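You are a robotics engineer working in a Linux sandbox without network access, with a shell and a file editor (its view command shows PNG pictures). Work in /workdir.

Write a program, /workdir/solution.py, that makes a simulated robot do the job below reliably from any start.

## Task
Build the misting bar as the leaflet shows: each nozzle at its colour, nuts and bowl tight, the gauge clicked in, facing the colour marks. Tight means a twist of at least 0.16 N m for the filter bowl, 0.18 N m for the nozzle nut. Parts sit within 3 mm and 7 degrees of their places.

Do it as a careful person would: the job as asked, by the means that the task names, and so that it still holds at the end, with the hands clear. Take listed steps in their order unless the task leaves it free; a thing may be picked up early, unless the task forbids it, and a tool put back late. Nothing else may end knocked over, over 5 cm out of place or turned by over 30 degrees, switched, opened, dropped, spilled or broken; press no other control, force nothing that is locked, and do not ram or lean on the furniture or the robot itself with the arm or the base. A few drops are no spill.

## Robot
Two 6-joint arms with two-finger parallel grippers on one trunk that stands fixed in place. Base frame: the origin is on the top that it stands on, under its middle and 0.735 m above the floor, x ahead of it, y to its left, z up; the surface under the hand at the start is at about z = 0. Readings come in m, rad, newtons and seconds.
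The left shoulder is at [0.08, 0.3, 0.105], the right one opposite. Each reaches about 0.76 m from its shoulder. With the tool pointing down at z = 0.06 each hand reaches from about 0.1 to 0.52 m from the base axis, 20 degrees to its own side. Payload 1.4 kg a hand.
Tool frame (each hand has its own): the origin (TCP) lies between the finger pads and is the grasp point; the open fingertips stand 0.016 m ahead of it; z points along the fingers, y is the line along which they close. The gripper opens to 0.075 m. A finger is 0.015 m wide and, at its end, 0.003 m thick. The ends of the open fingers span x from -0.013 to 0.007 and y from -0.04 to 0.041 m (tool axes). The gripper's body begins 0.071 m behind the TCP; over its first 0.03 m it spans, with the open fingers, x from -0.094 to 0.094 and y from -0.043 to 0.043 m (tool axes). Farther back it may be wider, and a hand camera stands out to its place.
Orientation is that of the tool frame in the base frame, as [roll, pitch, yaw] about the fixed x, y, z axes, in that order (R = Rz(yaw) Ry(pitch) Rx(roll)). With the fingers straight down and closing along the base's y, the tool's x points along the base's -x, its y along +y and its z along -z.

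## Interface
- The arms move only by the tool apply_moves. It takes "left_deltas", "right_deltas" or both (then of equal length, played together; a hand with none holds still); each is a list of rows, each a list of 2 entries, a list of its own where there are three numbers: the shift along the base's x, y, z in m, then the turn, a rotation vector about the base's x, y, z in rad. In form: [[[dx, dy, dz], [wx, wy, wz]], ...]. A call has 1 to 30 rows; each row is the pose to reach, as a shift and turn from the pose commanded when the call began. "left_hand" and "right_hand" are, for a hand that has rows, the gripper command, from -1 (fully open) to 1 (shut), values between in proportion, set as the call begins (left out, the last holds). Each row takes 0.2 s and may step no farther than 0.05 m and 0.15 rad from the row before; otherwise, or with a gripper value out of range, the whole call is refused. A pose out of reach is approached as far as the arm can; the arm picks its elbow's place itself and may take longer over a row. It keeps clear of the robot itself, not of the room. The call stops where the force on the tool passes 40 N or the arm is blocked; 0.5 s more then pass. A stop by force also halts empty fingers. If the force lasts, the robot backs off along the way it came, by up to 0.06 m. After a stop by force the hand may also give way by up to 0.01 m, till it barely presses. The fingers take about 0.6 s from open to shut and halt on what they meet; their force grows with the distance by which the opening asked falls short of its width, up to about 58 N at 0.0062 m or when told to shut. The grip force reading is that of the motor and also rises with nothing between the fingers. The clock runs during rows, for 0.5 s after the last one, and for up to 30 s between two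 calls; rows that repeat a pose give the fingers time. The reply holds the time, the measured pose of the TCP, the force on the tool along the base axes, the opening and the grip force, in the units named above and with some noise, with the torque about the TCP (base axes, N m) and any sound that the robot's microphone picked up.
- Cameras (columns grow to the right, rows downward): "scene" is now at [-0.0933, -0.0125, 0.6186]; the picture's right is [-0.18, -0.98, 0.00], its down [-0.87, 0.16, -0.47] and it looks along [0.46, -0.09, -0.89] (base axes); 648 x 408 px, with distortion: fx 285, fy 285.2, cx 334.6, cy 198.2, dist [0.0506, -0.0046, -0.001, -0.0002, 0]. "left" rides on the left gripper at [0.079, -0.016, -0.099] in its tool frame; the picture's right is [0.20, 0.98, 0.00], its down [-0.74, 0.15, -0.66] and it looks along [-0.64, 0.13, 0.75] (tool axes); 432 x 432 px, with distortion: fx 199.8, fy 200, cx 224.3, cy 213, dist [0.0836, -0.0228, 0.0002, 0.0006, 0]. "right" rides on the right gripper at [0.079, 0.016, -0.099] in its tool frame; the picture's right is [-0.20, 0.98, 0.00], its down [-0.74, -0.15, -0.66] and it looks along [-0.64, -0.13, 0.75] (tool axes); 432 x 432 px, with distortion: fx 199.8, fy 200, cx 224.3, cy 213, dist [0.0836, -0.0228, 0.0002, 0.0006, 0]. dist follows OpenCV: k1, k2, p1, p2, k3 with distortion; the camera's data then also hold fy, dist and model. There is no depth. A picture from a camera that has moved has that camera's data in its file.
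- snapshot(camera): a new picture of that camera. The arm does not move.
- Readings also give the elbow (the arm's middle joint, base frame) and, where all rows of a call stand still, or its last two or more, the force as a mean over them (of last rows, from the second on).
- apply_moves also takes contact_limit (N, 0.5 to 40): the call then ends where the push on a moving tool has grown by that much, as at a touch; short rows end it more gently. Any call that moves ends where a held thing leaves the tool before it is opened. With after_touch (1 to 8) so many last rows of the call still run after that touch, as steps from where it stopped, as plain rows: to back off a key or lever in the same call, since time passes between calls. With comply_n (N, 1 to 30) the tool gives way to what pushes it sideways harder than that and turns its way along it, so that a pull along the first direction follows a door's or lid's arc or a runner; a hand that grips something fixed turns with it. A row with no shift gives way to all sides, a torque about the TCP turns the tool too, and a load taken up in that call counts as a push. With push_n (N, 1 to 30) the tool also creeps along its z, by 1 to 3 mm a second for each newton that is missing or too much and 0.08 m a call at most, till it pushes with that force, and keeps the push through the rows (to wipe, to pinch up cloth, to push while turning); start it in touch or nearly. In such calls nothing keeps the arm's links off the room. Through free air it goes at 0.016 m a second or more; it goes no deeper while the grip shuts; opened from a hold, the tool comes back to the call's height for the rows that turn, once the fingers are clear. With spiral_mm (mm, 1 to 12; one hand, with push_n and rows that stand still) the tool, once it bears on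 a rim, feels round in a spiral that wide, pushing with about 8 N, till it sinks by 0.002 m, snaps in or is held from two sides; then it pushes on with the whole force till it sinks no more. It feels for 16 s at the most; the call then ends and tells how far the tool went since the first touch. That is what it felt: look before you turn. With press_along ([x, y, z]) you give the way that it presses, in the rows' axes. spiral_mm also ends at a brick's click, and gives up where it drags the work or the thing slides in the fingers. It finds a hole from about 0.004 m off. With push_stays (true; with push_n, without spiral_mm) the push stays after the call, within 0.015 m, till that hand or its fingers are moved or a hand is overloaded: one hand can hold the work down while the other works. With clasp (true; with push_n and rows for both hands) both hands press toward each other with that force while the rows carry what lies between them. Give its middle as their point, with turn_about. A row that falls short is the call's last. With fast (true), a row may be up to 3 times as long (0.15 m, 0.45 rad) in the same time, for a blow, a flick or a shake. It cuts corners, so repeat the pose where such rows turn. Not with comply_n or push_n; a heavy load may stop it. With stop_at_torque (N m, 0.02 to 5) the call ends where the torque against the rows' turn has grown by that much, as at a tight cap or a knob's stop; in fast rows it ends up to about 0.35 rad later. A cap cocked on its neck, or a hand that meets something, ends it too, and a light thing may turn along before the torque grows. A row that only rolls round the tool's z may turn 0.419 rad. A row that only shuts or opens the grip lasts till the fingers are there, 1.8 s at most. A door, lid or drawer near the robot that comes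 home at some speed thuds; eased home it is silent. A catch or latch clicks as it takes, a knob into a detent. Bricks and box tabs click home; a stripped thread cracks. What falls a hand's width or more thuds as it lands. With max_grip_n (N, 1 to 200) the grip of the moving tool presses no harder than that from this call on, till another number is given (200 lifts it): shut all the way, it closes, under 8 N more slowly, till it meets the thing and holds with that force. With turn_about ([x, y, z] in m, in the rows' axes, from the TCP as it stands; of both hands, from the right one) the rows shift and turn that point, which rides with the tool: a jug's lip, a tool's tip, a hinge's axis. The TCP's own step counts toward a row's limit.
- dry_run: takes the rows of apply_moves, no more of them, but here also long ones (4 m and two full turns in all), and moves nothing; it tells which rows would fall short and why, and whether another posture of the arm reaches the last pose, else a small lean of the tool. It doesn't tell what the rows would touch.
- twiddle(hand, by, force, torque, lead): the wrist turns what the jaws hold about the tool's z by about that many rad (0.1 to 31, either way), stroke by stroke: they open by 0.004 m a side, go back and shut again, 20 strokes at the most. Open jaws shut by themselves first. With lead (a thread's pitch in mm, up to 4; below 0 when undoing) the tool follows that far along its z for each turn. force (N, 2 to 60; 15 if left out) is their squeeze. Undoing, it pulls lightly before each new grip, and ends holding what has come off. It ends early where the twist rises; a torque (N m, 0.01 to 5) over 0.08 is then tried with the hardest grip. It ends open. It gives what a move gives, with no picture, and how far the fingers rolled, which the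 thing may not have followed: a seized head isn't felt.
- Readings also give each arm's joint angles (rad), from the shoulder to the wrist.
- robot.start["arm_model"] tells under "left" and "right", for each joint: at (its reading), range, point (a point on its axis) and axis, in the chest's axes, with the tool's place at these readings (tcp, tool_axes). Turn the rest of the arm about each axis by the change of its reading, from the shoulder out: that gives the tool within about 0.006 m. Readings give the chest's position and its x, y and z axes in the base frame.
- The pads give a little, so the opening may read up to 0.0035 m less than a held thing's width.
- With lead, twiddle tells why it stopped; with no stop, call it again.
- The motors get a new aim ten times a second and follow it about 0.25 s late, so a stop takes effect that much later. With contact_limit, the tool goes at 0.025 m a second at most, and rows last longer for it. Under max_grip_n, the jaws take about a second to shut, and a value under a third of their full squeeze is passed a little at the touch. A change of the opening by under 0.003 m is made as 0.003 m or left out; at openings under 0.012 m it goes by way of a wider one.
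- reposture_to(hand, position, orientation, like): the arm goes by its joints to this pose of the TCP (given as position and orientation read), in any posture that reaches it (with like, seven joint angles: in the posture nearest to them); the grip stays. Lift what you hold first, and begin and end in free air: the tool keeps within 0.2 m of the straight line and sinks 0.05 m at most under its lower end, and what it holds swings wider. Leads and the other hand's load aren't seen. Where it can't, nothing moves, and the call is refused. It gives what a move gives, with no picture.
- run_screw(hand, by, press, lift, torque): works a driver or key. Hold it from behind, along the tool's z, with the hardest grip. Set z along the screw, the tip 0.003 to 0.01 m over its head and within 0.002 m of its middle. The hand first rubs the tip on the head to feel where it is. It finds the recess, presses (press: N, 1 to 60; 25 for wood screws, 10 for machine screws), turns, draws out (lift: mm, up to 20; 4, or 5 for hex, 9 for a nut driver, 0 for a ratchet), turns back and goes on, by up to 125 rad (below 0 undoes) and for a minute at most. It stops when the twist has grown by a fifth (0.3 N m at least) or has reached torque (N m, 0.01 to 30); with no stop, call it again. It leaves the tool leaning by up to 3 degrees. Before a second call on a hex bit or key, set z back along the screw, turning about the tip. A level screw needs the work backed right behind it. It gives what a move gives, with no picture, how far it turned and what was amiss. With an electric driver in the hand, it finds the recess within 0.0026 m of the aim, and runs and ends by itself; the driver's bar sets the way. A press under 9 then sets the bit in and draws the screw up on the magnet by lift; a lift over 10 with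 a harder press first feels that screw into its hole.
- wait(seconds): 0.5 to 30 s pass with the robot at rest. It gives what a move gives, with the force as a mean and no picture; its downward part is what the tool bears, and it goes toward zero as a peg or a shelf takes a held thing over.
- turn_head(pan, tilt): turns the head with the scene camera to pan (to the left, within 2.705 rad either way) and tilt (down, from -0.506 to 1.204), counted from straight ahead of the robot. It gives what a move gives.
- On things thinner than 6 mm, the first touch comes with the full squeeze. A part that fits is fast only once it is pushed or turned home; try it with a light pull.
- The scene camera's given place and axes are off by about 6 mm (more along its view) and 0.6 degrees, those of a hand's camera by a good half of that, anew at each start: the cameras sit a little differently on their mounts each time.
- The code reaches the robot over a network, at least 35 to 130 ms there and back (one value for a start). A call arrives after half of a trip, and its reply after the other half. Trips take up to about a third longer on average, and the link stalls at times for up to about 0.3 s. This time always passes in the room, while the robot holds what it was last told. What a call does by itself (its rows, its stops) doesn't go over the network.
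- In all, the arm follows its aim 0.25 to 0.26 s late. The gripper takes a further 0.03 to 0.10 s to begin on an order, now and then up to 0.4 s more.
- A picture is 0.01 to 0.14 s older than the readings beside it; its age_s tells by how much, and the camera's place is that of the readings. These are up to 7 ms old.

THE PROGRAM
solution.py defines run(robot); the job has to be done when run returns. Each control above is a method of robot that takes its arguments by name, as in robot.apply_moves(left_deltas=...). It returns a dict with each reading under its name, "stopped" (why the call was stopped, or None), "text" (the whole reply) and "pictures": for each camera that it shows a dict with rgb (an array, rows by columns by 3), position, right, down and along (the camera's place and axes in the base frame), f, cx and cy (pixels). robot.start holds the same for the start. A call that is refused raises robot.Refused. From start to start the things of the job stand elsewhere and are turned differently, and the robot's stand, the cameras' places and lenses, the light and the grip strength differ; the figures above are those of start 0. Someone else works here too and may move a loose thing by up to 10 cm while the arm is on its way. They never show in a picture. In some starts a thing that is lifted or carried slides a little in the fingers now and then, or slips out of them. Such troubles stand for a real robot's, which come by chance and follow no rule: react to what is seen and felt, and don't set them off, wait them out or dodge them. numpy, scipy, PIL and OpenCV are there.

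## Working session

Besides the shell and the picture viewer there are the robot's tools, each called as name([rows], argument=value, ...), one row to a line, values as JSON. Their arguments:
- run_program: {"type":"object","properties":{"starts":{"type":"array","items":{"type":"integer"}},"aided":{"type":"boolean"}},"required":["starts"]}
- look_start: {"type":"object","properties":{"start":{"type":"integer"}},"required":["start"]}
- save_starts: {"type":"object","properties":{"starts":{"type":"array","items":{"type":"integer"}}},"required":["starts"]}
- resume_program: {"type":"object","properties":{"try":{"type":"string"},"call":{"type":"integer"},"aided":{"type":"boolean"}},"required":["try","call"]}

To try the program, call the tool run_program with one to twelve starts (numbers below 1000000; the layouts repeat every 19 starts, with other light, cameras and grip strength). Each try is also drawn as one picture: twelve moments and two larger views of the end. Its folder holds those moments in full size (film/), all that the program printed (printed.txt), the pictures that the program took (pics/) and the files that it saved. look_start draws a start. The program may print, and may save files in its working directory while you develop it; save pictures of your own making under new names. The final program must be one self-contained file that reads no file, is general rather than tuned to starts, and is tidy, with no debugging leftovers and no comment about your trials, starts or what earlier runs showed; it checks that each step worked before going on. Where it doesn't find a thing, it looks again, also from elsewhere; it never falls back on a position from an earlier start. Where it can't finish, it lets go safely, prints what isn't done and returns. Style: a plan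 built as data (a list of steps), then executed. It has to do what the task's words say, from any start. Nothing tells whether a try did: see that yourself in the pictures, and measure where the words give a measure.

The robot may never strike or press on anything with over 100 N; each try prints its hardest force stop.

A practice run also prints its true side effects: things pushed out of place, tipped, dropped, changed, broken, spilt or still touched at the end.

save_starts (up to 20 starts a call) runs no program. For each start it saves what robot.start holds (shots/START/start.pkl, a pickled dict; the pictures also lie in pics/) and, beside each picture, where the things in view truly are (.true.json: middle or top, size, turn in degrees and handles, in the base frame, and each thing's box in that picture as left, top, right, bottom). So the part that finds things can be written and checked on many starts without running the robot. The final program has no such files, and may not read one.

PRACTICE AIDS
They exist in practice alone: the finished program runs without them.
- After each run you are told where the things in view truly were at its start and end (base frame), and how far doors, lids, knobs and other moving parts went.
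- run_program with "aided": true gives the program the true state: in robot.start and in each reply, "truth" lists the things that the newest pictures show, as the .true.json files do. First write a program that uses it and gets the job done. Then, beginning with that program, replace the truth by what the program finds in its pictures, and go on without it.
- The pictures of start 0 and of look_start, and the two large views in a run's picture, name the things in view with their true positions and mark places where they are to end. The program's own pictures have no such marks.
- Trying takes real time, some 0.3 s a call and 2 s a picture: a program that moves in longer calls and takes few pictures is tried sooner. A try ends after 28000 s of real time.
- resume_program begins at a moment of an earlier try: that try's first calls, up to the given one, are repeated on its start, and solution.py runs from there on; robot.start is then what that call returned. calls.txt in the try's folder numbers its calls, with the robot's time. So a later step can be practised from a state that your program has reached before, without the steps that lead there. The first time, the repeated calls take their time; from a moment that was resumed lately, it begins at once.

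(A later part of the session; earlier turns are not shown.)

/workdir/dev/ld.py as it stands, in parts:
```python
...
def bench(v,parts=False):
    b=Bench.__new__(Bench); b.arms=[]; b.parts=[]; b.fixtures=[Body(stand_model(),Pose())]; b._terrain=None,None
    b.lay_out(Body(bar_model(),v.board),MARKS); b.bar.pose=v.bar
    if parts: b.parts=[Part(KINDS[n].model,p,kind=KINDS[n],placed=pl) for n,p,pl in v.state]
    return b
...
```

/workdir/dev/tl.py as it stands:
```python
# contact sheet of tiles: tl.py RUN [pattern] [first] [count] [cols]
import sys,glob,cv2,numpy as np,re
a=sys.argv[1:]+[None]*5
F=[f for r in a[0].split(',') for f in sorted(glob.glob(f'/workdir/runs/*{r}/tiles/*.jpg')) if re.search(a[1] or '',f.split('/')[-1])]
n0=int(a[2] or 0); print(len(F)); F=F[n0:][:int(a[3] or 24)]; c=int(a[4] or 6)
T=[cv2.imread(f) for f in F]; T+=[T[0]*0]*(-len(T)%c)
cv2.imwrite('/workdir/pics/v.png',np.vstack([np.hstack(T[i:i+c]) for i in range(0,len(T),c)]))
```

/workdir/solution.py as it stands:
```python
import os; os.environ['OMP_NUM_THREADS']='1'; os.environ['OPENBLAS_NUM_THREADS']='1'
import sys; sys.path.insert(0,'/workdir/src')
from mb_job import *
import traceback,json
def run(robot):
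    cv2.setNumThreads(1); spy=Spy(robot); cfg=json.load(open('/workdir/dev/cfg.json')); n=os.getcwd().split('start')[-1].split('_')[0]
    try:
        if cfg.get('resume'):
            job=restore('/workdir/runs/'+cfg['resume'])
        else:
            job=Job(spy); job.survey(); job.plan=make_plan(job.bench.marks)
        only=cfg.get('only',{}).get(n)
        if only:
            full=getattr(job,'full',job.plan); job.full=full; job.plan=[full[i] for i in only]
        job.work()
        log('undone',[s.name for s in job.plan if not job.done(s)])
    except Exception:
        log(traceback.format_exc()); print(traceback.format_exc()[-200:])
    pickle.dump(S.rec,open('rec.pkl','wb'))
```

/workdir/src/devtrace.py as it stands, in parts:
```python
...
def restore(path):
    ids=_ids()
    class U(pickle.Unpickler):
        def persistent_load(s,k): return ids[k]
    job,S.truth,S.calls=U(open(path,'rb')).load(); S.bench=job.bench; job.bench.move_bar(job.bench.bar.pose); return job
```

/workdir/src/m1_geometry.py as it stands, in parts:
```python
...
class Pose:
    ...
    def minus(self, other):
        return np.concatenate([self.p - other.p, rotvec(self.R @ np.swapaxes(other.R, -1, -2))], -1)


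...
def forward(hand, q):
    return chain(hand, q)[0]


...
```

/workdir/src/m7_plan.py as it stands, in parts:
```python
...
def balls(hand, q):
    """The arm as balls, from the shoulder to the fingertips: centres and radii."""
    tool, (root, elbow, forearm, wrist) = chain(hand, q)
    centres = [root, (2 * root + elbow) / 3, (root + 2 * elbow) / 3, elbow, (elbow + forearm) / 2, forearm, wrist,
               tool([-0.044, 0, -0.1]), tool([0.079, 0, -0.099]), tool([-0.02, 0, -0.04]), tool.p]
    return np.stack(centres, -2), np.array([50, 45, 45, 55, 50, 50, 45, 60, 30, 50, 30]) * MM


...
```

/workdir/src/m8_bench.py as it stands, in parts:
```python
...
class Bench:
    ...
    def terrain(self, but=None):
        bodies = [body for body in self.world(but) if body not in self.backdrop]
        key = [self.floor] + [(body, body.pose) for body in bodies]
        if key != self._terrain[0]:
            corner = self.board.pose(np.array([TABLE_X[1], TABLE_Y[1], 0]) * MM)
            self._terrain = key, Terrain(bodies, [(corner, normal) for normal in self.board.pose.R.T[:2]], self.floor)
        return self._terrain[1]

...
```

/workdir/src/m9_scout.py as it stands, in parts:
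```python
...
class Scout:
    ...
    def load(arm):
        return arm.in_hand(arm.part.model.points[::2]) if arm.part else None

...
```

```bash
cd /workdir; cat dev/mock3.py dev/p1.py; cat src/m2*.py
```

```text
# kinematic crash test with true layout and vision stubbed
import sys; sys.path.insert(0,'/workdir/dev'); from p1 import *
exec(open('/workdir/dev/mock.py').read().split('n=int(sys.argv')[0].replace('from kin import *','from kin import pose,Rot,ik,rv,lg,margin'))
import mb_job as J, ma_hands as H, m8_bench as B
n=int(sys.argv[1]); d=f'/tmp/mock_start{n}'; os.makedirs(d,exist_ok=True); os.chdir(d)
json.dump({'only':{str(n):list(map(int,sys.argv[2].split(',')))}} if len(sys.argv)>2 else {},open('/tmp/cfg.json','w'))
def survey(s):
    b,_=make(n,0); s.bench.lay_out(b.bar,MARKS); s.bench.parts=b.parts; s.bench.floor=0
J.Job.survey=survey
of=H.fit_body
def fb(body,*a,**k): p=body.pose; f=of(body,*a,**k); body.pose=p; f.quality=.9; return f
H.fit_body=B.fit_body=fb; import m5_find; m5_find.fit_body=fb
B.judge=lambda *a:(1,1,1); B.Bench.discover=lambda *a:[]
def fu(s,part,*a): part.sure=2; return 2
B.Finder.follow_up=fu; B.Bench.calibrate=lambda *a,**k:None
og=Arm.grip; op=H.Handler.pick
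def pick(s,arm,part,tool,width,*a,**k): arm.want=width; return op(s,arm,part,tool,width,*a,**k)
H.Handler.pick=pick; Arm.grip=lambda s,w,*a,**k:og(s,max(w,getattr(s,'want',0)),*a,**k)
Arm.LAG=Arm.LAG*1e-3; Arm.PLAY=Arm.PLAY*0
src=open('/workdir/solution.py').read().replace('/workdir/dev/cfg.json','/tmp/cfg.json'); g={}; exec(src,g); g['run'](Mock(n)); print('mock ok')
# offline plan test on true layouts (random yaws for lying parts)
import os; os.environ['OMP_NUM_THREADS']='1'
import sys,glob,json,pickle,time,types; sys.path.insert(0,'/workdir/src')
from mb_job import *
KINDS={k.name:k for k in KIT}
def make(s,seed):
    rng=np.random.default_rng(seed); rob=types.SimpleNamespace(start=pickle.load(open(f'/workdir/shots/{s}/start.pkl','rb')))
    arms=[Arm(rob,h) for h in SIDE]; b=Bench(rob,arms); b.floor=0; b.lay_out(Body(bar_model(),Pose(np.r_[RED[s],0]*MM)),MARKS); T={}
    for f in glob.glob(f'/workdir/shots/{s}/pics/*.true.json'):
        for t in json.load(open(f))['things']: T[t['name'],tuple(t['centre'])]=t
    for t in T.values():
        k=KINDS.get(NAME.get(t['name'],t['name'].replace('mist ','')))
        if not k: continue
        R=about(Z,rng.uniform(0,7))@about(Y,(-1 if k is GAUGE else 1)*t['tilt']*DEG); p=Pose(np.array(t['centre'])-R@k.model.centre,R); part=Part(k.model,p,kind=k); part.pose=b.finder.rest_of(part)[0]; b.parts.append(part)
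    return b,Planner(arms)
if __name__=='__main__':
  for s in map(int,sys.argv[1].split(',')):
    b,pl=make(s,int(sys.argv[2])+s); out=[]; t0=time.time()
    for st in make_plan(MARKS):
        P=[p for p in b.parts if p.kind is st.kind and not p.seat]; goal=st.station(b); txt=st.kind.name[:3]+':'
        if P:
            part=min(P,key=lambda p:norm(p.middle-goal.pose.p))
            for n in range(6):
                leg=None
                for lee in (0,1):
                    leg=leg or pl.first_leg(st.kind,Station(part.pose),goal,b.waystations(part),b.terrain(part),(),lee)
                if not leg: txt+='FAIL'; break
                arm,g,tool,to=leg; G=grasps_of(st.kind); txt+=f"{arm.hand[0].upper()}{G.tilt[g]/DEG:.0f}"+(f"[{S.total:.1f}]" if n==0 and S.total>2.5 else '')
                arm.part=part; arm.in_hand=G.tool[g].inv; arm.width=G.width[g]
                if pl.put_pose(arm,to,b.terrain(part)) is None: txt+='NOPUT'
                arm.part=None; part.pose=to.pose
                if to is goal: break
                txt+='>'+('h' if to.hole else 'l' if part.tip>.5 else 's')+'>'
        else: part=Part(st.kind.model,goal.pose,kind=st.kind); b.parts.append(part); txt+='?'
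        if st.torque:
            k=pl.stroke(st.kind,b.bar.pose(st.seat.p),b.terrain(part)); txt+='/'+(f"{k[0].hand[0].upper()}{5*len(k[2].p)}t{angle_between(k[2].axis[0],-Z)/DEG:.0f}" if k else 'NOSTROKE')
        part.seat=st.seat; b.move_bar(b.bar.pose); out.append(txt)
    print(s,' '.join(out),f'{time.time()-t0:.0f}s',flush=True)
from m1_geometry import *  # dev

# ---------------------------------------------------------------- solid models

PALETTE = {
    "wood": (170, 141, 104), "table": (125, 146, 135), "rack": (140, 110, 80), "hole": (42, 31, 21),
    "plate": (112, 112, 112), "pipe": (175, 175, 177), "bore": (63, 63, 63), "black": (48, 48, 49),
    "pit": (16, 16, 16), "red": (175, 62, 58), "yellow": (195, 162, 44), "green": (62, 135, 76),
    "blue": (60, 102, 178), "orange": (210, 118, 58), "seal": (135, 60, 48), "white": (222, 222, 215),
    "gauze": (92, 88, 82), "mesh": (175, 175, 178), "band": (215, 210, 197), "glass": (142, 152, 156),
    "brass": (125, 85, 20), "finger": (62, 62, 60), "unknown": (128, 128, 128),
}
MATERIAL = {name: i for i, name in enumerate(PALETTE)}
COLOURS = np.array(list(PALETTE.values()), float)


def lathe(profile, at=(0, 0, 0), axis=Z):
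    """Round pieces along an axis from rows (start, end, first diameter, last diameter, material), in mm."""
    return [("round", (np.array(at) + axis * a) * MM, axis, (b - a) * MM, d0 * MM / 2, d1 * MM / 2, material)
            for a, b, d0, d1, material in profile]


def hull(points, material):
    return [("hull", np.array(points) * MM, material)]


def box(x, y, z, material):
    return hull(list(itertools.product(x, y, z)), material)


class Model:
    """A union of convex pieces that can be ray cast, outlined and measured against."""

    def __init__(self, pieces):
        self.pieces = pieces
        self.rounds = [p[1:6] for p in pieces if p[0] == "round"]
        hulls = [p for p in pieces if p[0] == "hull"]
        self.material = np.array([MATERIAL[p[-1]] for p in pieces if p[0] == "round"]
                                 + [MATERIAL[p[-1]] for p in hulls])
        self.frames = [frame_on(r[1]) for r in self.rounds]
        ring = about(Z, np.arange(16) * np.pi / 8)[:, :, 0]
        self.corners = [np.r_[c + r0 * ring @ F.T, c + a * h + r1 * ring @ F.T]
                        for (c, a, h, r0, r1), F in zip(self.rounds, self.frames)]
        self.planes, self.lines = [], []
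        for _, points, _ in hulls:
            shape = ConvexHull(points)
            for i, neighbours in enumerate(shape.neighbors):
                for j in neighbours[neighbours > i]:
                    if shape.equations[i, :3] @ shape.equations[j, :3] < 0.999:
                        a, b = np.intersect1d(shape.simplices[i], shape.simplices[j])
                        self.lines.append((len(self.corners), points[a], points[b]))
            self.planes.append(np.unique(shape.equations.round(9), axis=0))
            self.corners.append(points)
        self.mid = np.array([(P.min(0) + P.max(0)) / 2 for P in self.corners])
        self.span = 1.03 * np.array([norm(P - m, axis=1).max() for P, m in zip(self.corners, self.mid)])
        self.points = np.concatenate(self.corners)
        self.radius = norm(self.points, axis=1).max()
        self.centre = (self.points.min(0) + self.points.max(0)) / 2
        self.girth = norm(self.points - self.centre, axis=1).max()

    def pieces_at(self, pose):
        return [("round", pose(p[1]), pose.R @ p[2], *p[3:]) if p[0] == "round" else ("hull", pose(p[1]), p[2])
                for p in self.pieces]

    def _hit_round(self, k, origin, rays):
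        c, a, h, r0, r1 = self.rounds[k]
        w, slope = origin - c, (r1 - r0) / h
        wz, dz = w @ a, rays @ a
        r = r0 + slope * wz
        A, B = 1 - dz * dz * (1 + slope * slope), rays @ w - wz * dz - r * slope * dz
        t = (-B - np.sqrt(B * B - A * (w @ w - wz * wz - r * r))) / A
        z = wz + t * dz
        t[~((z >= 0) & (z <= h))] = np.inf
        normal = unit(w + t[:, None] * rays - z[:, None] * a) - slope * a
        if not 0 <= wz <= h:
            z_cap, r_cap, sign = (0, r0, -1) if wz < 0 else (h, r1, 1)
            t_cap = (z_cap - wz) / dz
            on_cap = ((w + t_cap[:, None] * rays - z_cap * a) ** 2).sum(1) < r_cap**2
            t[on_cap], normal[on_cap] = t_cap[on_cap], sign * a
        return t, normal

    def _hit_hull(self, k, origin, rays):
        planes = self.planes[k - len(self.rounds)]
        facing = rays @ planes[:, :3].T
        T = -(planes[:, :3] @ origin + planes[:, 3]) / facing
        entry = np.where(facing < 0, T, -np.inf)
        t = entry.max(1)
        t[t > np.where(facing > 0, T, np.inf).min(1)] = np.inf
        return t, planes[entry.argmax(1), :3]

    def cast(self, origin, rays):
        """Distance, piece and normal of what each ray meets first."""
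        depth, piece, normal = np.full(len(rays), np.inf), np.full(len(rays), -1), np.zeros((len(rays), 3))
        for k, (v, span) in enumerate(zip(self.mid - origin, self.span)):
            i = np.flatnonzero(rays @ v > np.sqrt(v @ v - span**2)) if v @ v > span**2 else np.arange(len(rays))
            if len(i):
                with np.errstate(all="ignore"):
                    t, n = (self._hit_round if k < len(self.rounds) else self._hit_hull)(k, origin, rays[i])
                hit = (t > 0) & (t < depth[i])
                depth[i[hit]], piece[i[hit]], normal[i[hit]] = t[hit], k, n[hit]
        return depth, piece, unit(normal)

    def edges(self, origin, gap):
        """Piece, place and tangent of samples on the creases and silhouettes seen from origin."""
        out, lines = [], list(self.lines)
        for k, ((c, a, h, r0, r1), F) in enumerate(zip(self.rounds, self.frames)):
            for z, r in ((0, r0), (h, r1))[int(h < 2e-4):]:
                count = int(2 * np.pi * r / (gap * norm(c - origin))) + 8
                t = np.linspace(0, 2 * np.pi, count, endpoint=False)[:, None]
                out.append((k, c + z * a + r * (np.cos(t) * F[:, 0] + np.sin(t) * F[:, 1]),
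                            np.cos(t) * F[:, 1] - np.sin(t) * F[:, 0]))
            w = (origin - c) @ F
            cosine = (r0 + (r1 - r0) / h * w[2]) / max(np.hypot(w[0], w[1]), 1e-9)
            if abs(cosine) < 1 and h > MM:
                for t in np.arctan2(w[1], w[0]) + np.array([-1, 1]) * np.arccos(cosine):
                    u = np.cos(t) * F[:, 0] + np.sin(t) * F[:, 1]
                    lines.append((k, c + r0 * u, c + h * a + r1 * u))
        for k, a, b in lines:
            length = norm(b - a)
            if length > MM:
                count = min(int(length / (gap * norm((a + b) / 2 - origin)) / (1 + length / 0.15)) + 1, 60)
                t = (np.arange(count)[:, None] + 0.5) / count
                out.append((k, a + t * (b - a), np.tile((b - a) / length, (count, 1))))
        return (np.concatenate([np.full(len(P), k) for k, P, _ in out]),
                np.concatenate([P for _, P, _ in out]), np.concatenate([T for _, _, T in out]))

    def distance(self, points):
        """Signed distance of points from the solid."""
        best = np.full(len(points), 1.0)
        for k, (mid, span) in enumerate(zip(self.mid, self.span)):
            i = np.flatnonzero(((points - mid) ** 2).sum(1) < (span + 0.07) ** 2)
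            if k < len(self.rounds):
                c, a, h, r0, r1 = self.rounds[k]
                w = points[i] - c
                z = w @ a
                out = norm(w - z[:, None] * a, axis=1) - (r0 + (r1 - r0) * np.clip(z / h, 0, 1))
                over = abs(z - h / 2) - h / 2
                d = np.hypot(np.maximum(out, 0), np.maximum(over, 0)) + np.minimum(np.maximum(out, over), 0)
            else:
                planes = self.planes[k - len(self.rounds)]
                d = (points[i] @ planes[:, :3].T + planes[:, 3]).max(1)
            best[i] = np.minimum(best[i], d)
        return best


@dataclass(eq=False)
class Body:
    model: Model
    pose: Pose
    footprint: tuple = None


# ---------------------------------------------------------------- pictures

def shaded(material, normal):
    return COLOURS[material] * (0.72 + 0.28 * normal[..., 2:])


def muted(colour):
    """Colour with its brightness played down, since shade changes that most."""
    return colour - 0.55 * colour.mean(-1, keepdims=True)


def edge_match(low, high, want_low, want_high):
    """Step from low to high along the expected step, and how much it resembles that step (0 to 0.8)."""
    light = np.clip((low + high).sum(-1, keepdims=True) / (want_low + want_high).sum(-1, keepdims=True), 0.55, 1.15)
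    step, want = muted(high - low), light * muted(want_high - want_low)
    grey = want.mean(-1, keepdims=True)
    leeway = 0.6 * norm(want - grey, axis=-1, keepdims=True)
    want = want + np.clip(step.mean(-1, keepdims=True) - grey, -leeway, leeway)
    size = norm(want, axis=-1)
    rise = (step * want).sum(-1) / size
    off = muted(high + low - light * (want_low + want_high)) / 2
    alike = np.exp(-(off**2).sum(-1) / (2 * (18 + 0.3 * size) ** 2))
    return rise, np.clip(rise / size, 0, 0.8) * np.clip(rise / (norm(step, axis=-1) + 3), 0, 1) ** 2 * alike


@dataclass
class Outline:
    """Visible edge samples of a body: its own coordinates, picture normals and the colours on both sides."""
    points: np.ndarray
    normals: np.ndarray
    low: np.ndarray
    high: np.ndarray
    piece: np.ndarray


class View:
    """One picture, white balanced, with its camera's pose and the robot's parts that show in it."""

    def __init__(self, picture, gains=1.0):
        self.image = picture["rgb"].astype(np.float32) * np.float32(gains)
        self.focal = np.array([picture["f"], picture.get("fy", picture["f"])])
        self.centre = np.array([picture["cx"], picture["cy"]])
        self.distortion = np.array(picture.get("dist", np.zeros(5)), float)
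        axes = np.array([picture["right"], picture["down"], picture["along"]]).T
        self.pose = Pose(picture["position"], Rotation.from_matrix(axes).as_matrix())
        self.robot = []
        self.arm = self.links = self.number = None

    def carry(self, pose):
        """Moves the camera, and the hand that it rides on."""
        self.robot[0].pose = pose @ self.pose.inv @ self.robot[0].pose
        self.pose = pose

    def _bend(self, n):
        k1, k2, p1, p2 = self.distortion[:4]
        x, y = n[..., 0], n[..., 1]
        r = np.minimum(x * x + y * y, 3.0)
        g = 1 + k1 * r + k2 * r * r
        return np.stack([x * g + 2 * p1 * x * y + p2 * (r + 2 * x * x),
                         y * g + p1 * (r + 2 * y * y) + 2 * p2 * x * y], -1)

    def pixel(self, points):
        local = (points - self.pose.p) @ self.pose.R
        return self._bend(local[..., :2] / np.maximum(local[..., 2:], 1e-4)) * self.focal + self.centre

    def ray(self, uv):
        seen = (np.asarray(uv, float) - self.centre) / self.focal
        n = seen.copy()
        for _ in range(4):
            n += seen - self._bend(n)
        return unit(np.concatenate([n, np.ones_like(n[..., :1])], -1) @ self.pose.R.T)

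    def at_height(self, uv, z):
        ray = self.ray(uv)
        return self.pose.p + ray * ((z - self.pose.p[2]) / np.minimum(ray[..., 2:], -1e-3))

    def inside(self, uv, margin):
        return (uv > margin).all(-1) & (uv < np.array(self.image.shape[1::-1]) - 1 - margin).all(-1)

    def sample(self, uv):
        uv = uv.astype(np.float32)
        return cv2.remap(self.image, uv[..., 0], uv[..., 1], cv2.INTER_LINEAR, borderMode=cv2.BORDER_REPLICATE)

    def cast(self, bodies, rays):
        """Distance, body, piece, material and normal of what each ray meets; the table lies under all."""
        depth = np.where(rays[:, 2] < -0.05, self.pose.p[2] / np.maximum(-rays[:, 2], 0.05), 9.0)
        material = np.where(depth < 1.2, MATERIAL["table"], MATERIAL["unknown"])
        who, piece, normal = np.full(len(rays), -1), np.full(len(rays), -1), np.tile(Z, (len(rays), 1))
        for j, body in enumerate(bodies):
            v, R = body.pose.p - self.pose.p, body.pose.R
            if v @ v > body.model.radius**2 and not (rays @ v > np.sqrt(v @ v - body.model.radius**2)).any():
                continue
            t, k, n = body.model.cast(-v @ R, rays @ R)
            hit = t < depth
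            depth[hit], who[hit], piece[hit], normal[hit] = t[hit], j, k[hit], n[hit] @ R.T
            material[hit] = body.model.material[k[hit]]
        return depth, who, piece, material, normal

    def outline(self, body, world, gap=3.0):
        piece, points, tangents = body.model.edges(body.pose.inv(self.pose.p), gap / self.focal[0])
        keep = self.inside(self.pixel(body.pose(points)), 5)
        piece, points, tangents = piece[keep], points[keep], tangents[keep]
        place = body.pose(points)
        uv = self.pixel(place)
        normals = unit(self.pixel(place + 1e-4 * tangents @ body.pose.R.T) - uv) @ [[0, 1], [-1, 0]]
        bodies = [body] + [b for b in world + self.robot if b is not body]
        rays = self.ray(np.concatenate([uv + e * normals for e in (-0.15, 0.15, -1.2, 1.2)]))
        depth, who, hit, material, N = (x.reshape(4, len(uv), *x.shape[1:]) for x in self.cast(bodies, rays))
        far = norm(place - self.pose.p, axis=1)
        slack = 0.004 + 0.01 * far
        own = ((who[:2] == 0) & (hit[:2] == piece) & (abs(depth[:2] - far) < slack)).any(0)
        sharp = (material[0] != material[1]) | ((N[0] * N[1]).sum(1) < 0.5)
        low, high = shaded(material[2], N[2]), shaded(material[3], N[3])
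        foreign = (material == MATERIAL["unknown"]) | (material == MATERIAL["finger"]) & (who != 0)
        keep = (own & sharp & (depth[:2].min(0) > far - slack) & (material[:2] == material[2:]).all(0)
                & (norm(low - high, axis=1) > 22) & ~foreign.any(0))
        return Outline(points[keep], normals[keep], low[keep], high[keep], piece[keep])

    def seek(self, body, outline, reach):
        """Where the picture shows each edge sample within reach pixels, and how surely."""
        if not len(outline.points):
            return np.zeros((0, 2)), np.zeros(0)
        uv, n = self.pixel(body.pose(outline.points)), outline.normals
        steps = np.arange(-reach - 2, reach + 2.01, 0.5)
        line, across = uv[:, None] + steps[:, None] * n[:, None], n[:, None] @ [[0, 1], [-1, 0]]
        profile = (self.sample(line) + self.sample(line + across) + self.sample(line - across)) / 3
        rise, score = edge_match(profile[:, :-4], profile[:, 4:], outline.low[:, None], outline.high[:, None])
        steps = steps[2:-2]
        peak = np.zeros(rise.shape, bool)
        peak[:, 2:-2] = (rise[:, 2:-2] >= rise[:, 1:-3]) & (rise[:, 2:-2] >= rise[:, 3:-1])
        score = score * peak * np.exp(-0.7 * (steps / reach) ** 2)
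        row, i = np.arange(len(uv)), np.clip(score.argmax(1), 2, len(steps) - 3)
        before, top, after = rise[row, i - 2], rise[row, i], rise[row, i + 2]
        at = steps[i] + np.clip(0.5 * (after - before) / np.maximum(2 * top - before - after, 1e-3), -0.5, 0.5)
        return uv + at[:, None] * n, np.clip(score[row, i] / 0.3, 0, 1) * np.clip(top / 15, 0, 1)

    def best_shift(self, body, world, reach):
        """The shift in pixels that lays the body's outline best on the picture, and the outline's middle."""
        o = self.outline(body, world)
        if len(o.points) < 10:
            return np.zeros(2), self.centre
        contrast = norm(muted(o.high - o.low), axis=1) * (0.3 + 0.7 * (np.arange(len(o.points)) * 0.618 % 1))
        i = np.argsort(-contrast)[:300]
        uv, n = self.pixel(body.pose(o.points[i])), o.normals[i]
        steps = np.arange(-reach, reach + 1, 2)
        shifts = np.stack(np.meshgrid(steps, steps), -1).reshape(-1, 1, 2)
        score = edge_match(self.sample(shifts + uv - 2 * n), self.sample(shifts + uv + 2 * n), o.low[i], o.high[i])[1]
        score = score.mean(1) * np.exp(-0.1 * (shifts[:, 0] ** 2).sum(1) / reach**2)
        return shifts[score.argmax(), 0], uv.mean(0)


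# ---------------------------------------------------------------- fitting models to pictures

@dataclass
class Fit:
    """Share of the outline that the pictures bear out, its sample count and the pose's information matrix."""
    quality: float
    count: int
    information: np.ndarray


def stiffness(sigmas, R=np.eye(3)):
    """Information matrix of a pose with these standard deviations of shift and turn along the axes R."""
    T = np.kron(np.eye(2), R)
    return T @ np.diag(np.array(sigmas, float) ** -2) @ T.T


def fit_body(body, views, world, prior, reaches=(4, 3, 2, 2), anchor=None, gap=2.0):
    """Moves the body until its outline lies on the edges in the views; prior ties it to the anchor pose."""
    anchor = anchor or body.pose
    for reach in reaches:
        outlines = [view.outline(body, world, gap) for view in views]
        found = [view.seek(body, o, reach) for view, o in zip(views, outlines)]
        sure = np.concatenate([w for _, w in found])
        for step in range(4):
            miss, J = [], []
            for view, o, (seen, _) in zip(views, outlines, found):
                place = body.pose(o.points)
                uv = view.pixel(place)
                slope = np.stack([((view.pixel(place + 1e-5 * e) - uv) * o.normals).sum(1) for e in (X, Y, Z)], 1)
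                miss.append(((seen - uv) * o.normals).sum(1))
                J.append(np.c_[slope, np.cross(place - body.pose.p, slope)] / 1e-5)
            miss, J = np.concatenate(miss), np.concatenate(J)
            scale = max(reach / (3 + step), 0.5)
            weight = sure / (1 + (miss / scale) ** 2) ** 2 / (2 * scale) ** 2
            information = J.T @ (J * weight[:, None])
            pull = J.T @ (weight * miss) + prior @ anchor.minus(body.pose)
            body.pose = body.pose.nudged(np.linalg.solve(information + prior, pull))
    return Fit((sure * (abs(miss) < 1)).sum() / max(len(miss), 1), len(miss), information)


def fit_camera(view, body, world, search=0, sigmas=(0.008,) * 3 + (0.05,) * 3):
    """Moves the view's camera until the body's outline lies on the picture."""
    if search:
        shift, middle = view.best_shift(body, world, search)
        view.carry(view.pose.turned(turn_onto(view.ray(middle + shift), view.ray(middle)), view.pose.p))
    lever = np.eye(6)
    lever[:3, 3:] = np.cross(np.eye(3), view.pose.p - body.pose.p).T
    copy = Body(body.model, body.pose)
    fit = fit_body(copy, [view], [b for b in world if b is not body], lever.T @ stiffness(sigmas) @ lever,
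                   (12, 8, 6, 4, 3, 2) if search else (4, 3, 2), gap=3.0)
    view.carry(body.pose @ copy.pose.inv @ view.pose)
    back = np.linalg.inv(lever)
    return Fit(fit.quality, fit.count, back.T @ fit.information @ back)
```

```bash
cd /workdir; grep "tap \|touch\|line up" runs/012_start1/log.txt | cut -c1-120 | head -60; python3 dev/tl.py 012_start1 'hover|recheck|last|held' 0 36 6
```

```text
[151 317s c66]   line up [ 2.6 -3.8] 2.6 tip 0.8
[155 327s c67]   line up [ 1.3 -0.9] 3.6 tip 2.4
[159 337s c67]   line up [ 1.6 -1.2] 2.9 tip 3.1
[162 343s c67]   line up [ 0.4 -0.9] 4.9 tip 3.8
[164 346s c67]   tap 0 sunk -0.8 [ 0.4 -0.2  0.8] bearing 4.7
[165 346s c67]   touch [-1.5  2.  -0.8] [-0.3  3.7  0.8]
[168 348s c68]   line up [ 1.6 -3.8] 0.5 tip 4.6
[172 358s c68]   line up [ 1.3 -3.1] 2.3 tip 4.3
[176 368s c68]   line up [ 1.5 -0.4] 3.3 tip 6.3
[182 379s c68]   line up [ 0.5 -2.9] 1.5 tip 4.6
[183 381s c68]   tap 1 sunk -0.3 [0.8 3.2 0.3] bearing 2.5
[184 381s c69]   touch [-0.3  2.9  0.4] [ 0.2 -2.4 -0.4]
[187 383s c69]   line up [ 0.4 -1.5] 0.6 tip 4.9
[193 394s c69]   line up [0.6 0.7] 1.2 tip 6.8
[199 406s c69]   line up [ 0.7 -1.2] 0.7 tip 5.4
[204 414s c70]   line up [-0.  -0.2] 2.2 tip 6.2
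[205 416s c70]   tap 2 sunk -1.3 [ 1.6 -0.1  1.3] bearing 2.6
[206 416s c70]   touch [-1.1  0.1  0.3] [ 0.1 -1.5 -0.3]
[209 418s c70]   line up [1.5 1.9] 0.8 tip 6.4
[215 430s c71]   line up [-0.1  3.1] 2.3 tip 7.8
[221 442s c71]   line up [1.3 2.3] 0.8 tip 7.9
[227 453s c71]   line up [-0.1  1.6] 2.2 tip 8.5
[228 454s c71]   tap 3 sunk -1.5 [ 2.  -0.9  1.5] bearing 3.0
[229 454s c71]   touch [-0.6  0.4  0.2] [ 0.  -1.2 -0.2]
[232 457s c72]   line up [-1.5  0.3] 2.2 tip 8.1
[238 468s c72]   line up [0.6 1.3] 1.0 tip 7.6
[244 480s c72]   line up [-0.8  0.3] 2.1 tip 7.2
[250 491s c72]   line up [ 0.9 -1.4] 0.2 tip 6.2
[251 493s c72]   tap 4 sunk 0.1 [-0.9  1.2 -0.1] bearing 3.1
[252 493s c73]   touch [-1.9  2.9 -0.5] [-0.1  2.4  0.5]
[255 495s c73]   line up [ 3.1 -4.5] 0.2 tip 6.5
[259 505s c73]   line up [ 0.2 -4.4] 2.9 tip 6.7
[263 514s c73]   line up [ 0.3 -1.4] 4.6 tip 6.7
[267 524s c74]   line up [ 0.4 -1.5] 4.0 tip 6.6
[269 527s c74]   tap 5 sunk -0.6 [ 1.8 -2.3  0.6] bearing 4.2
[270 527s c74]   touch [-1.1 -2.5 -0.2] [-0.   1.4  0.2]
[273 529s c74]   line up [0.7 3.9] 1.1 tip 10.6
[279 541s c74]   line up [-0.6  1.9] 2.8 tip 10.7
[285 552s c75]   line up [0.8 0.9] 1.2 tip 10.6
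[291 564s c75]   line up [1.7 0.3] 0.8 tip 10.0
[292 565s c75]   tap 6 sunk -0.7 [-1.   0.8  0.7] bearing 2.2
[293 565s c75]   touch [-2.2  0.6  0.9] [ 0.1 -6.5 -0.9]
[296 567s c75]   line up [ 0.1 -1.7] 2.9 tip 10.8
[300 577s c75]   line up [ 2.1 -1.8] 1.4 tip 10.6
[306 588s c76]   line up [ 0.9 -1.5] 1.2 tip 10.8
[312 600s c76]   line up [-0.2 -2.3] 2.5 tip 9.8
[313 602s c76]   tap 7 sunk -2.1 [1.  1.3 2.1] bearing 2.6
[314 602s c76]   touch [-1.6  0.6  1.1] [ 0.2 -7.7 -1.1]
[317 604s c76]   line up [ 2.1 -0.6] 2.8 tip 10.3
[321 613s c77]   line up [1.4 0.4] 2.9 tip 11.3
[325 623s c77]   line up [1.2 0.6] 2.8 tip 11.4
[329 633s c77]   line up [ 1.1 -1.1] 2.6 tip 10.2
[330 634s c77]   tap 8 sunk -2.5 [1.5 1.2 2.5] bearing 2.9
[331 634s c78]   touch [-0.8  0.9  1.2] [ 0.2 -8.9 -1.2]
[355 671s c81]   line up [ 2.4 -4.2] 5.5 tip 1.5
[361 682s c81]   line up [ 1.  -1.5] 6.4 tip 4.3
[367 694s c81]   line up [ 0.1 -0.8] 8.0 tip 4.3
[369 697s c81]   tap 0 sunk -1.5 [1.2 0.2 1.5] bearing 3.1
[370 697s c81]   touch [0.2 0.  1.4] [ 0.7 -6.8 -1.4]
[373 699s c82]   line up [ 0.3 -0.7] 1.5 tip 5.1
205
```

View /workdir/pics/v.png

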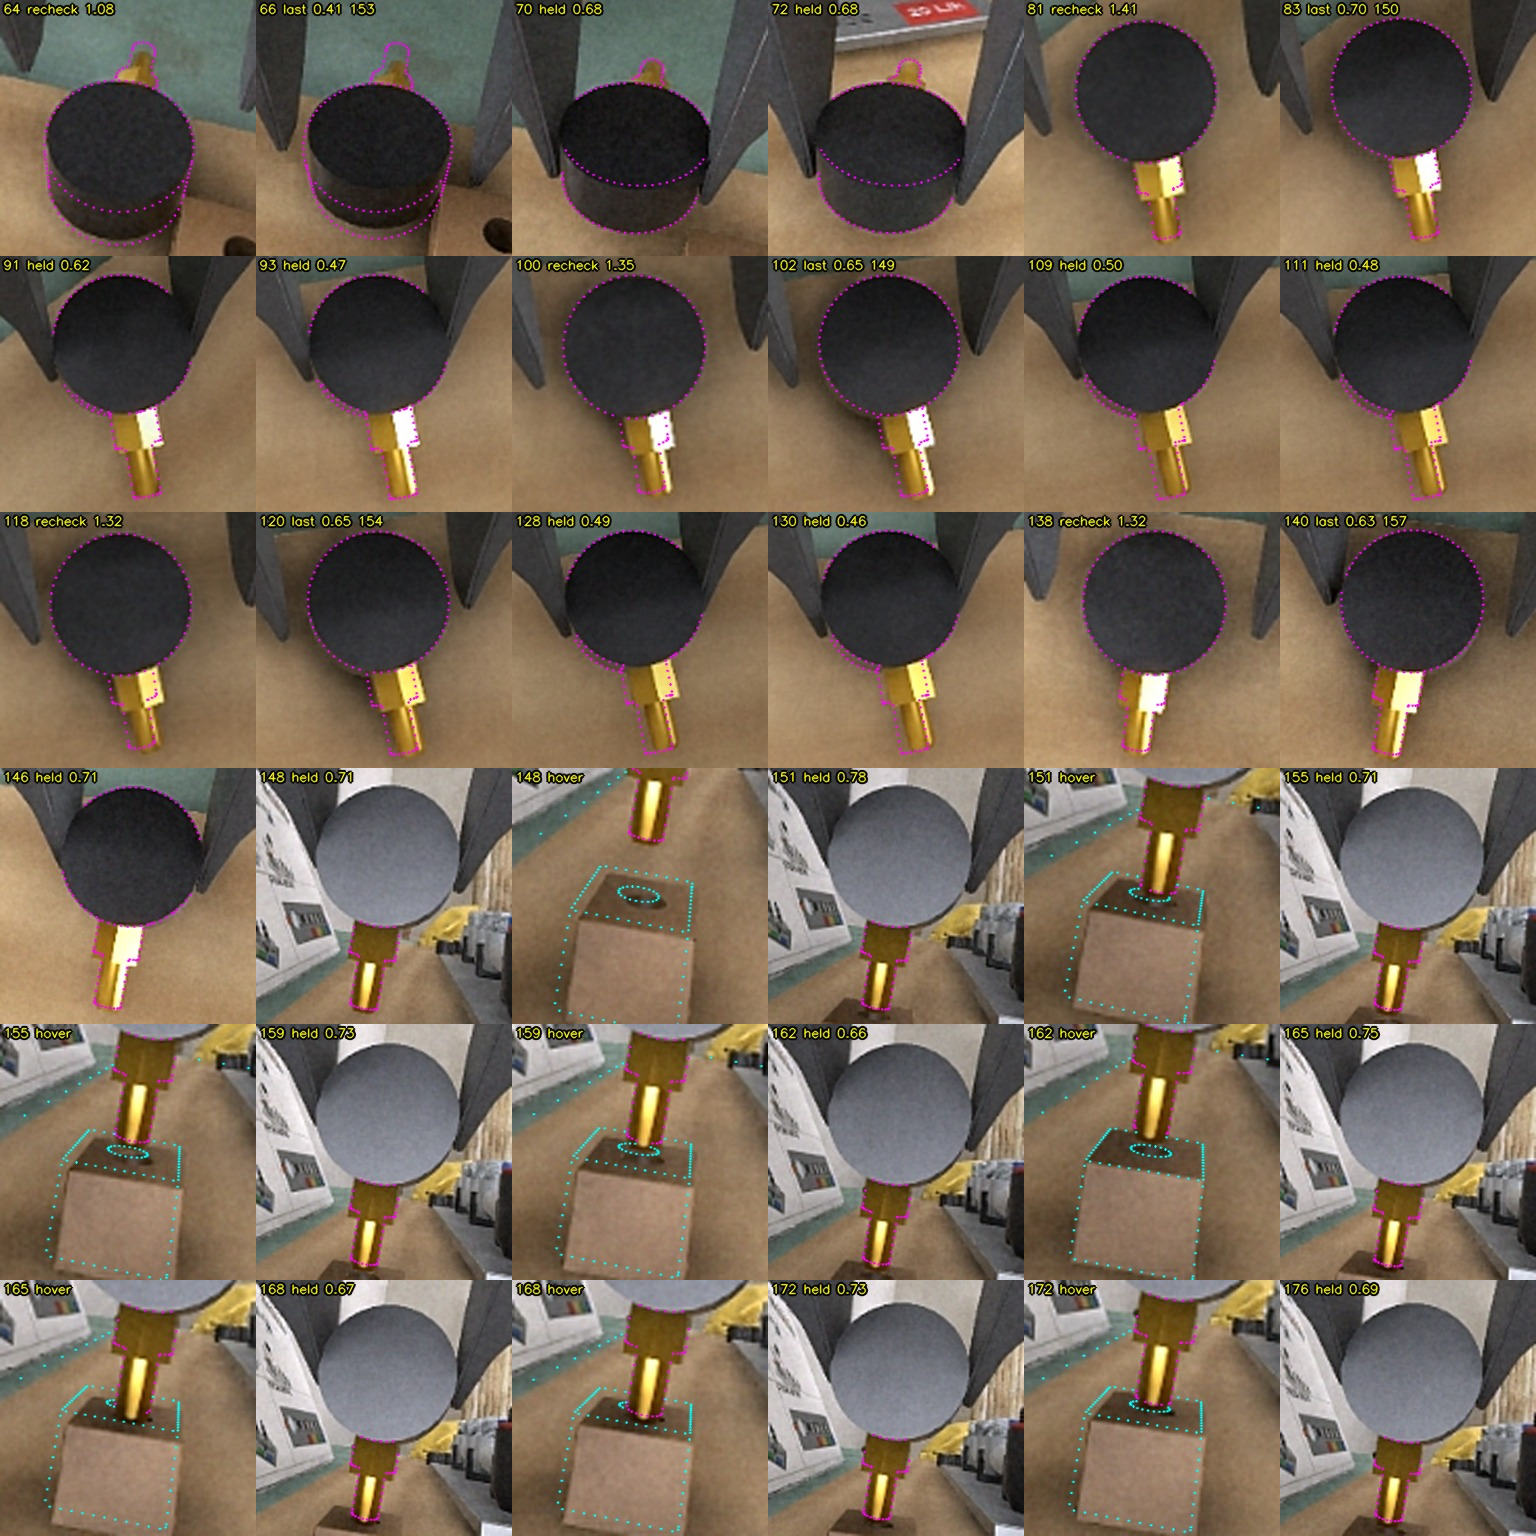

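```bash
cd /workdir; sed -n '60,92p' runs/012_start0/log.txt | cut -c1-200; python3 - <<'E'
import pickle,sys,glob,numpy as np
sys.path.insert(0,'src')
from m1_geometry import *
np.set_printoptions(precision=3,suppress=True,linewidth=200)
for f in sorted(glob.glob('runs/012_*/rec.pkl')):
    R=pickle.load(open(f,'rb')); L=[];T=[]
    for c,h,aim,q,F,M,w in R:
        P=forward(h,q+1e-5*np.vstack([np.zeros(6),np.eye(6)])); J=P[1:].minus(P[0]).T/1e-5
        L.append(aim-q); T.append(-J.T@np.r_[F,M])
    L=np.array(L);T=np.array(T); out=[]
    for j in range(6):
        k=np.ones(len(L),bool)
        for it in range(5):
            A=np.c_[L[k,j],np.ones(k.sum())]; c=np.linalg.lstsq(A,T[k,j],rcond=None)[0]; r=T[:,j]-c[0]*L[:,j]-c[1]; k=abs(r)<3*r[k].std()
        out.append(f'K{c[0]:.1f} b{c[1]:.2f} s{r[k].std():.3f} ({k.mean():.2f})')
    print(f[9:15],len(L),' | '.join(out))
E
```

```text
[71 177s c43]    sight 0.81 799 [ 1.   0.6 -0.7] [-0.11  0.02  0.06]
[71 177s c43]   line up [4.9 1.7] 4.1 tip 0.5
[74 187s c43]    trim [4.9 1.7] [3, 4] [ 1.4 -0.8] [3, 5] [ 1.2 -0.8] [3, 5] [ 1.  -0.4]
[75 187s c43] held 0.76 [-0.  -0.1  0. ] [ 0.1  0.  -0. ] gauge [375.2  52.8 110.5] tip 1 | err [1.2 0.8 0.5] tilt 1 yaw -91.0 true [374.  52. 110.]
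[75 187s c44]    sight 0.80 790 [ 0.7  0.5 -0.4] [-0.05 -0.    0.08]
[75 187s c44]   line up [ 1.2 -0.5] 4.2 tip 0.9
[77 194s c44]    trim [ 1.2 -0.5] [3, 5] [-0.4  0.4] [4, 5] [-0.   0.1] [-0.   0.1]
[78 194s c44] held 0.75 [-0.1  0.  -0. ] [-0.  -0.1  0. ] gauge [376.2  52.2 110.6] tip 1 | err [1.2 0.2 0.6] tilt 2 yaw -92.0 true [375.  52. 110.]
[78 194s c44]    sight 0.81 807 [ 0.7  0.2 -0.3] [-0.08 -0.02  0.03]
[78 194s c44]   line up [ 0.1 -0.2] 4.2 tip 1.1
[82 199s c44]   tap 0 sunk 11.1 [ -0.9   0.9 -11.1] bearing 0.7
[83 199s c44] held 0.81 [ 0.3 -0.6  0.1] [ 0.8  0.4 -0.1] gauge [375.7  51.8  95.5] tip 1 | err [ 0.7 -0.2 -0.5] tilt 1 yaw -92.0 true [375.  52.  96.]
[83 199s c44]    sight 0.80 799 [ 0.5 -0.1 -0.8] [-0.04  0.04  0.01]
[85 201s c44]   push 4 -1.0 [ 0.  -0.  -0.6] [ 0.  0. -0.] [ 4.8 -4.2  8.4]
[86 201s c45]    gauge [375.7  51.6  94.7] tip 1 | err [ 0.7 -0.4 -1.3] tilt 1 yaw -92.0 true [375.  52.  96.]
[87 202s c45]   push 8 -0.7 [ 0.1 -0.   0.1] [-0.1 -0.1  0. ] [ 1.9 -1.6  8.7]
[88 202s c45]    gauge [375.6  51.4  94.9] tip 1 | err [ 0.6 -0.6 -1.1] tilt 1 yaw -92.0 true [375.  52.  96.]
[89 203s c45]   push 12 -1.4 [-0.3  0.2 -0.7] [ 0.  0. -0.] [-0.4  1.2 10.1]
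[90 203s c45]    gauge [375.5  51.6  94.3] tip 1 | err [ 0.5 -0.4 -1.7] tilt 1 yaw -92.0 true [375.  52.  96.]
[91 204s c45]   push 16 -2.1 [ 0.  -0.  -0.9] [ 0.   0.1 -0. ] [-0.1  0.  14.4]
[92 204s c45]    gauge [375.3  51.6  93.6] tip 2 | err [ 0.3 -0.4 -1.4] tilt 1 yaw -92.0 true [375.  52.  95.]
[93 206s c45]   push 20 -3.4 [-0.   0.  -1.5] [0.1 0.1 0. ] [ 0.2  0.6 19.3]
[94 206s c45]    gauge [375.   51.5  92.3] tip 2 | err [ 0.  -0.5 -2.7] tilt 1 yaw -92.0 true [375.  52.  95.]
[95 207s c45]   push 25 -5.4 [-1.3  1.  -2.2] [ 0.2  0.3 -0. ] [ 1.4 -1.3 24.3]
[96 207s c45]    gauge [373.8  52.3  90.3] tip 2 | err [-1.2  0.3 -4.7] tilt 1 yaw -92.0 true [375.  52.  95.]
[97 208s c45]   push 30 -10.0 [-0.6  0.3 -4.8] [ 0.4  0.5 -0. ] [-2.5  1.7 27.1]
[98 208s c45]    gauge [373.3  52.2  85.5] tip 3 | err [-1.7  0.2 -9.5] tilt 1 yaw -92.0 true [375.  52.  95.]
[99 209s c45]   push 35 -10.9 [ 0.1  0.2 -1. ] [0. 0. 0.] [-0.7 -0.3 34.2]
[100 209s c45]    gauge [373.5  52.2  84.8] tip 3 | err [ -1.5   0.2 -10.2] tilt 0 yaw -92.0 true [375.  52.  95.]
[106 216s c45]    sight 0.81 761 [ 0.2 -0.3 -0.7] [-0.04 -0.02 -0.07]
[106 216s c45]    sight 0.47 78 [-0.4  0.1 -0.5] [-0.02  0.02  0.07]
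[106 216s c46] inspect 0.84 [-0.5  0.2  1.5] gauge [376.1  52.2  94.3] tip 1 | err [ 1.1  0.2 -0.7] tilt 0 yaw -92.0 true [375.  52.  95.]
[106 216s c46] ===== strainer in the blue port
start0 455 K0.4 b0.01 s0.242 (0.98) | K1.3 b0.13 s0.477 (0.97) | K1.0 b0.12 s1.092 (0.99) | K-41.2 b0.00 s0.702 (1.00) | K-0.8 b-0.01 s0.116 (0.98) | K-0.0 b0.02 s0.097 (0.98)
start1 397 K30.6 b-0.16 s0.539 (0.99) | K22.1 b-0.07 s0.379 (0.98) | K79.1 b-0.16 s0.484 (0.99) | K-20.4 b-0.06 s0.465 (0.98) | K2.8 b-0.01 s0.147 (0.99) | K1.0 b-0.02 s0.089 (0.97)
start2 174 K35.6 b0.02 s0.257 (0.97) | K7.1 b-0.03 s0.678 (1.00) | K80.4 b-0.17 s0.632 (0.99) | K-15.4 b-0.24 s0.829 (1.00) | K1.1 b-0.00 s0.157 (0.99) | K5.0 b0.01 s0.105 (0.97)
start4 33 K25.0 b-0.08 s0.436 (1.00) | K-30.9 b-0.15 s0.329 (0.91) | K91.1 b-0.00 s0.604 (1.00) | K-19.6 b-0.27 s1.185 (1.00) | K6.6 b0.01 s0.223 (1.00) | K4.7 b-0.04 s0.204 (1.00)
start6 182 K0.5 b0.01 s0.231 (0.96) | K-1.8 b0.04 s0.501 (0.99) | K12.5 b-0.01 s1.200 (1.00) | K-38.0 b-0.04 s0.750 (0.99) | K3.8 b-0.00 s0.138 (0.99) | K-0.0 b-0.01 s0.090 (0.95)
start7 214 K2.3 b-0.02 s0.312 (0.96) | K-1.3 b-0.01 s0.727 (1.00) | K3.2 b0.02 s1.535 (1.00) | K4.5 b-0.04 s1.157 (1.00) | K0.6 b0.03 s0.151 (0.98) | K-0.0 b-0.03 s0.160 (0.98)
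```

```bash
cd /workdir; cat > dev/ck.py <<'E'
# load a checkpoint offline
import os; os.environ['OMP_NUM_THREADS']='1'
import sys,glob,time,types; sys.path.insert(0,'/workdir/src')
from mb_job import *
def load(run,call=None):
    F=sorted(glob.glob(f'/workdir/runs/{run}/ckpt/*.pkl')); f=F[-1] if call is None else [x for x in F if int(x[-8:-4])<=call][-1]
    S.robot=None; return restore(f)
E
cat > /tmp/a.py <<'E'
import sys; sys.path.insert(0,'/workdir/dev'); from ck import *
for run,call in (('012_start4',60),('012_start7',317)):
    R=pickle.load(open(f'/workdir/runs/{run}/rec.pkl','rb')); last={}
    for c,h,aim,q,*_ in R:
        if c<=call: last[h]=(aim,q)
    for h in last: print(run,h,last[h][0],last[h][1],forward(h,last[h][1]).p)
    a,r=balls('left',last['left'][1]); b,_=balls('right',last['right'][1]); D=norm(a[:,None]-b,axis=-1)-r[:,None]-r
    print(D.min(),np.unravel_index(D.argmin(),D.shape)); print((D*1e3).round().astype(int))
job=load('012_start4'); L,Rr=job.arms; P=job.planner; T=job.bench.terrain()
print([ (p.kind.name,mm(p.middle)) for p in job.bench.parts if p.kind is SCREEN])
E
python3 /tmp/a.py; grep -rhn "would meet" runs/*/log.txt runs/*/printed.txt | cut -c1-220 | head -20
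```

```text
012_start4 left [-1.124 -0.366  1.96   1.408  1.251 -0.522] [-1.117 -0.372  1.979  1.393  1.266 -0.535] [0.159 0.438 0.16 ]
012_start4 right [ 1.403  0.546  1.477  0.284  1.43  -0.087] [ 1.382  0.495  1.513  0.302  1.43  -0.128] [0.144 0.234 0.095]
0.028967567318293058 (np.int64(0), np.int64(9))
[[498 468 444 424 312 203 140  64 143  29  33]
 [481 439 403 372 258 145  92  29 144  30  65]
 [471 418 370 326 212 104  72  41 174  78 129]
 [464 402 343 284 178  87  87  85 217 140 197]
 [580 519 458 397 285 177 159 137 287 178 229]
 [695 635 575 511 398 285 259 227 378 256 298]
 [685 631 578 523 405 285 246 200 347 217 253]
 [656 607 561 513 393 268 219 163 301 168 196]
 [609 563 521 479 363 244 195 136 267 138 168]
 [642 599 560 520 399 274 217 151 276 141 161]
 [647 608 574 540 420 295 234 162 275 142 154]]
012_start7 left [-0.017 -0.189  1.798  1.296  1.689  0.025] [-0.007 -0.195  1.815  1.281  1.681  0.022] [0.291 0.319 0.169]
012_start7 right [ 1.513  0.761  0.807  1.269  1.929 -1.458] [ 1.512  0.735  0.756  1.305  1.934 -1.45 ] [0.189 0.197 0.177]
0.03384017072314792 (np.int64(2), np.int64(7))
[[480 431 386 344 269 221 154  83 199  67  87]
 [491 432 374 318 226 157  95  38 168  49  88]
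 [510 442 375 305 198 103  59  34 161  75 128]
 [531 457 381 300 184  69  60  68 176 125 182]
 [552 477 400 316 198  78  78  76 118 112 157]
 [592 519 443 362 255 155 162 149 126 162 191]
 [574 506 437 364 263 175 162 131 104 127 145]
 [552 489 426 362 269 192 165 117  95  96 102]
 [536 472 409 345 245 161 115  58 109  46  68]
 [550 492 436 380 294 227 186 126 121  91  86]
 [565 510 459 409 328 267 219 151 160 110  99]]
[('screen', array([146.3, 243.6,  27.8]))]
53:[60 170s c52]   <apply_moves> None right hand out of reach, approached as far as the arm can: row 17 (row 17: the arm would meet the other arm; short by 0.012 m and 0.017 rad)
232:[317 746s c97]   <apply_moves> None left hand out of reach, approached as far as the arm can: row 1 (row 1: the arm would meet the other arm; short by 0.007 m and 0.052 rad)
13:STOP None ["right hand out of reach, approached as far as the arm can: row 7 (row 7: the arm would meet the robot's body; short by 0.003 m and 0.157 rad)"]
```

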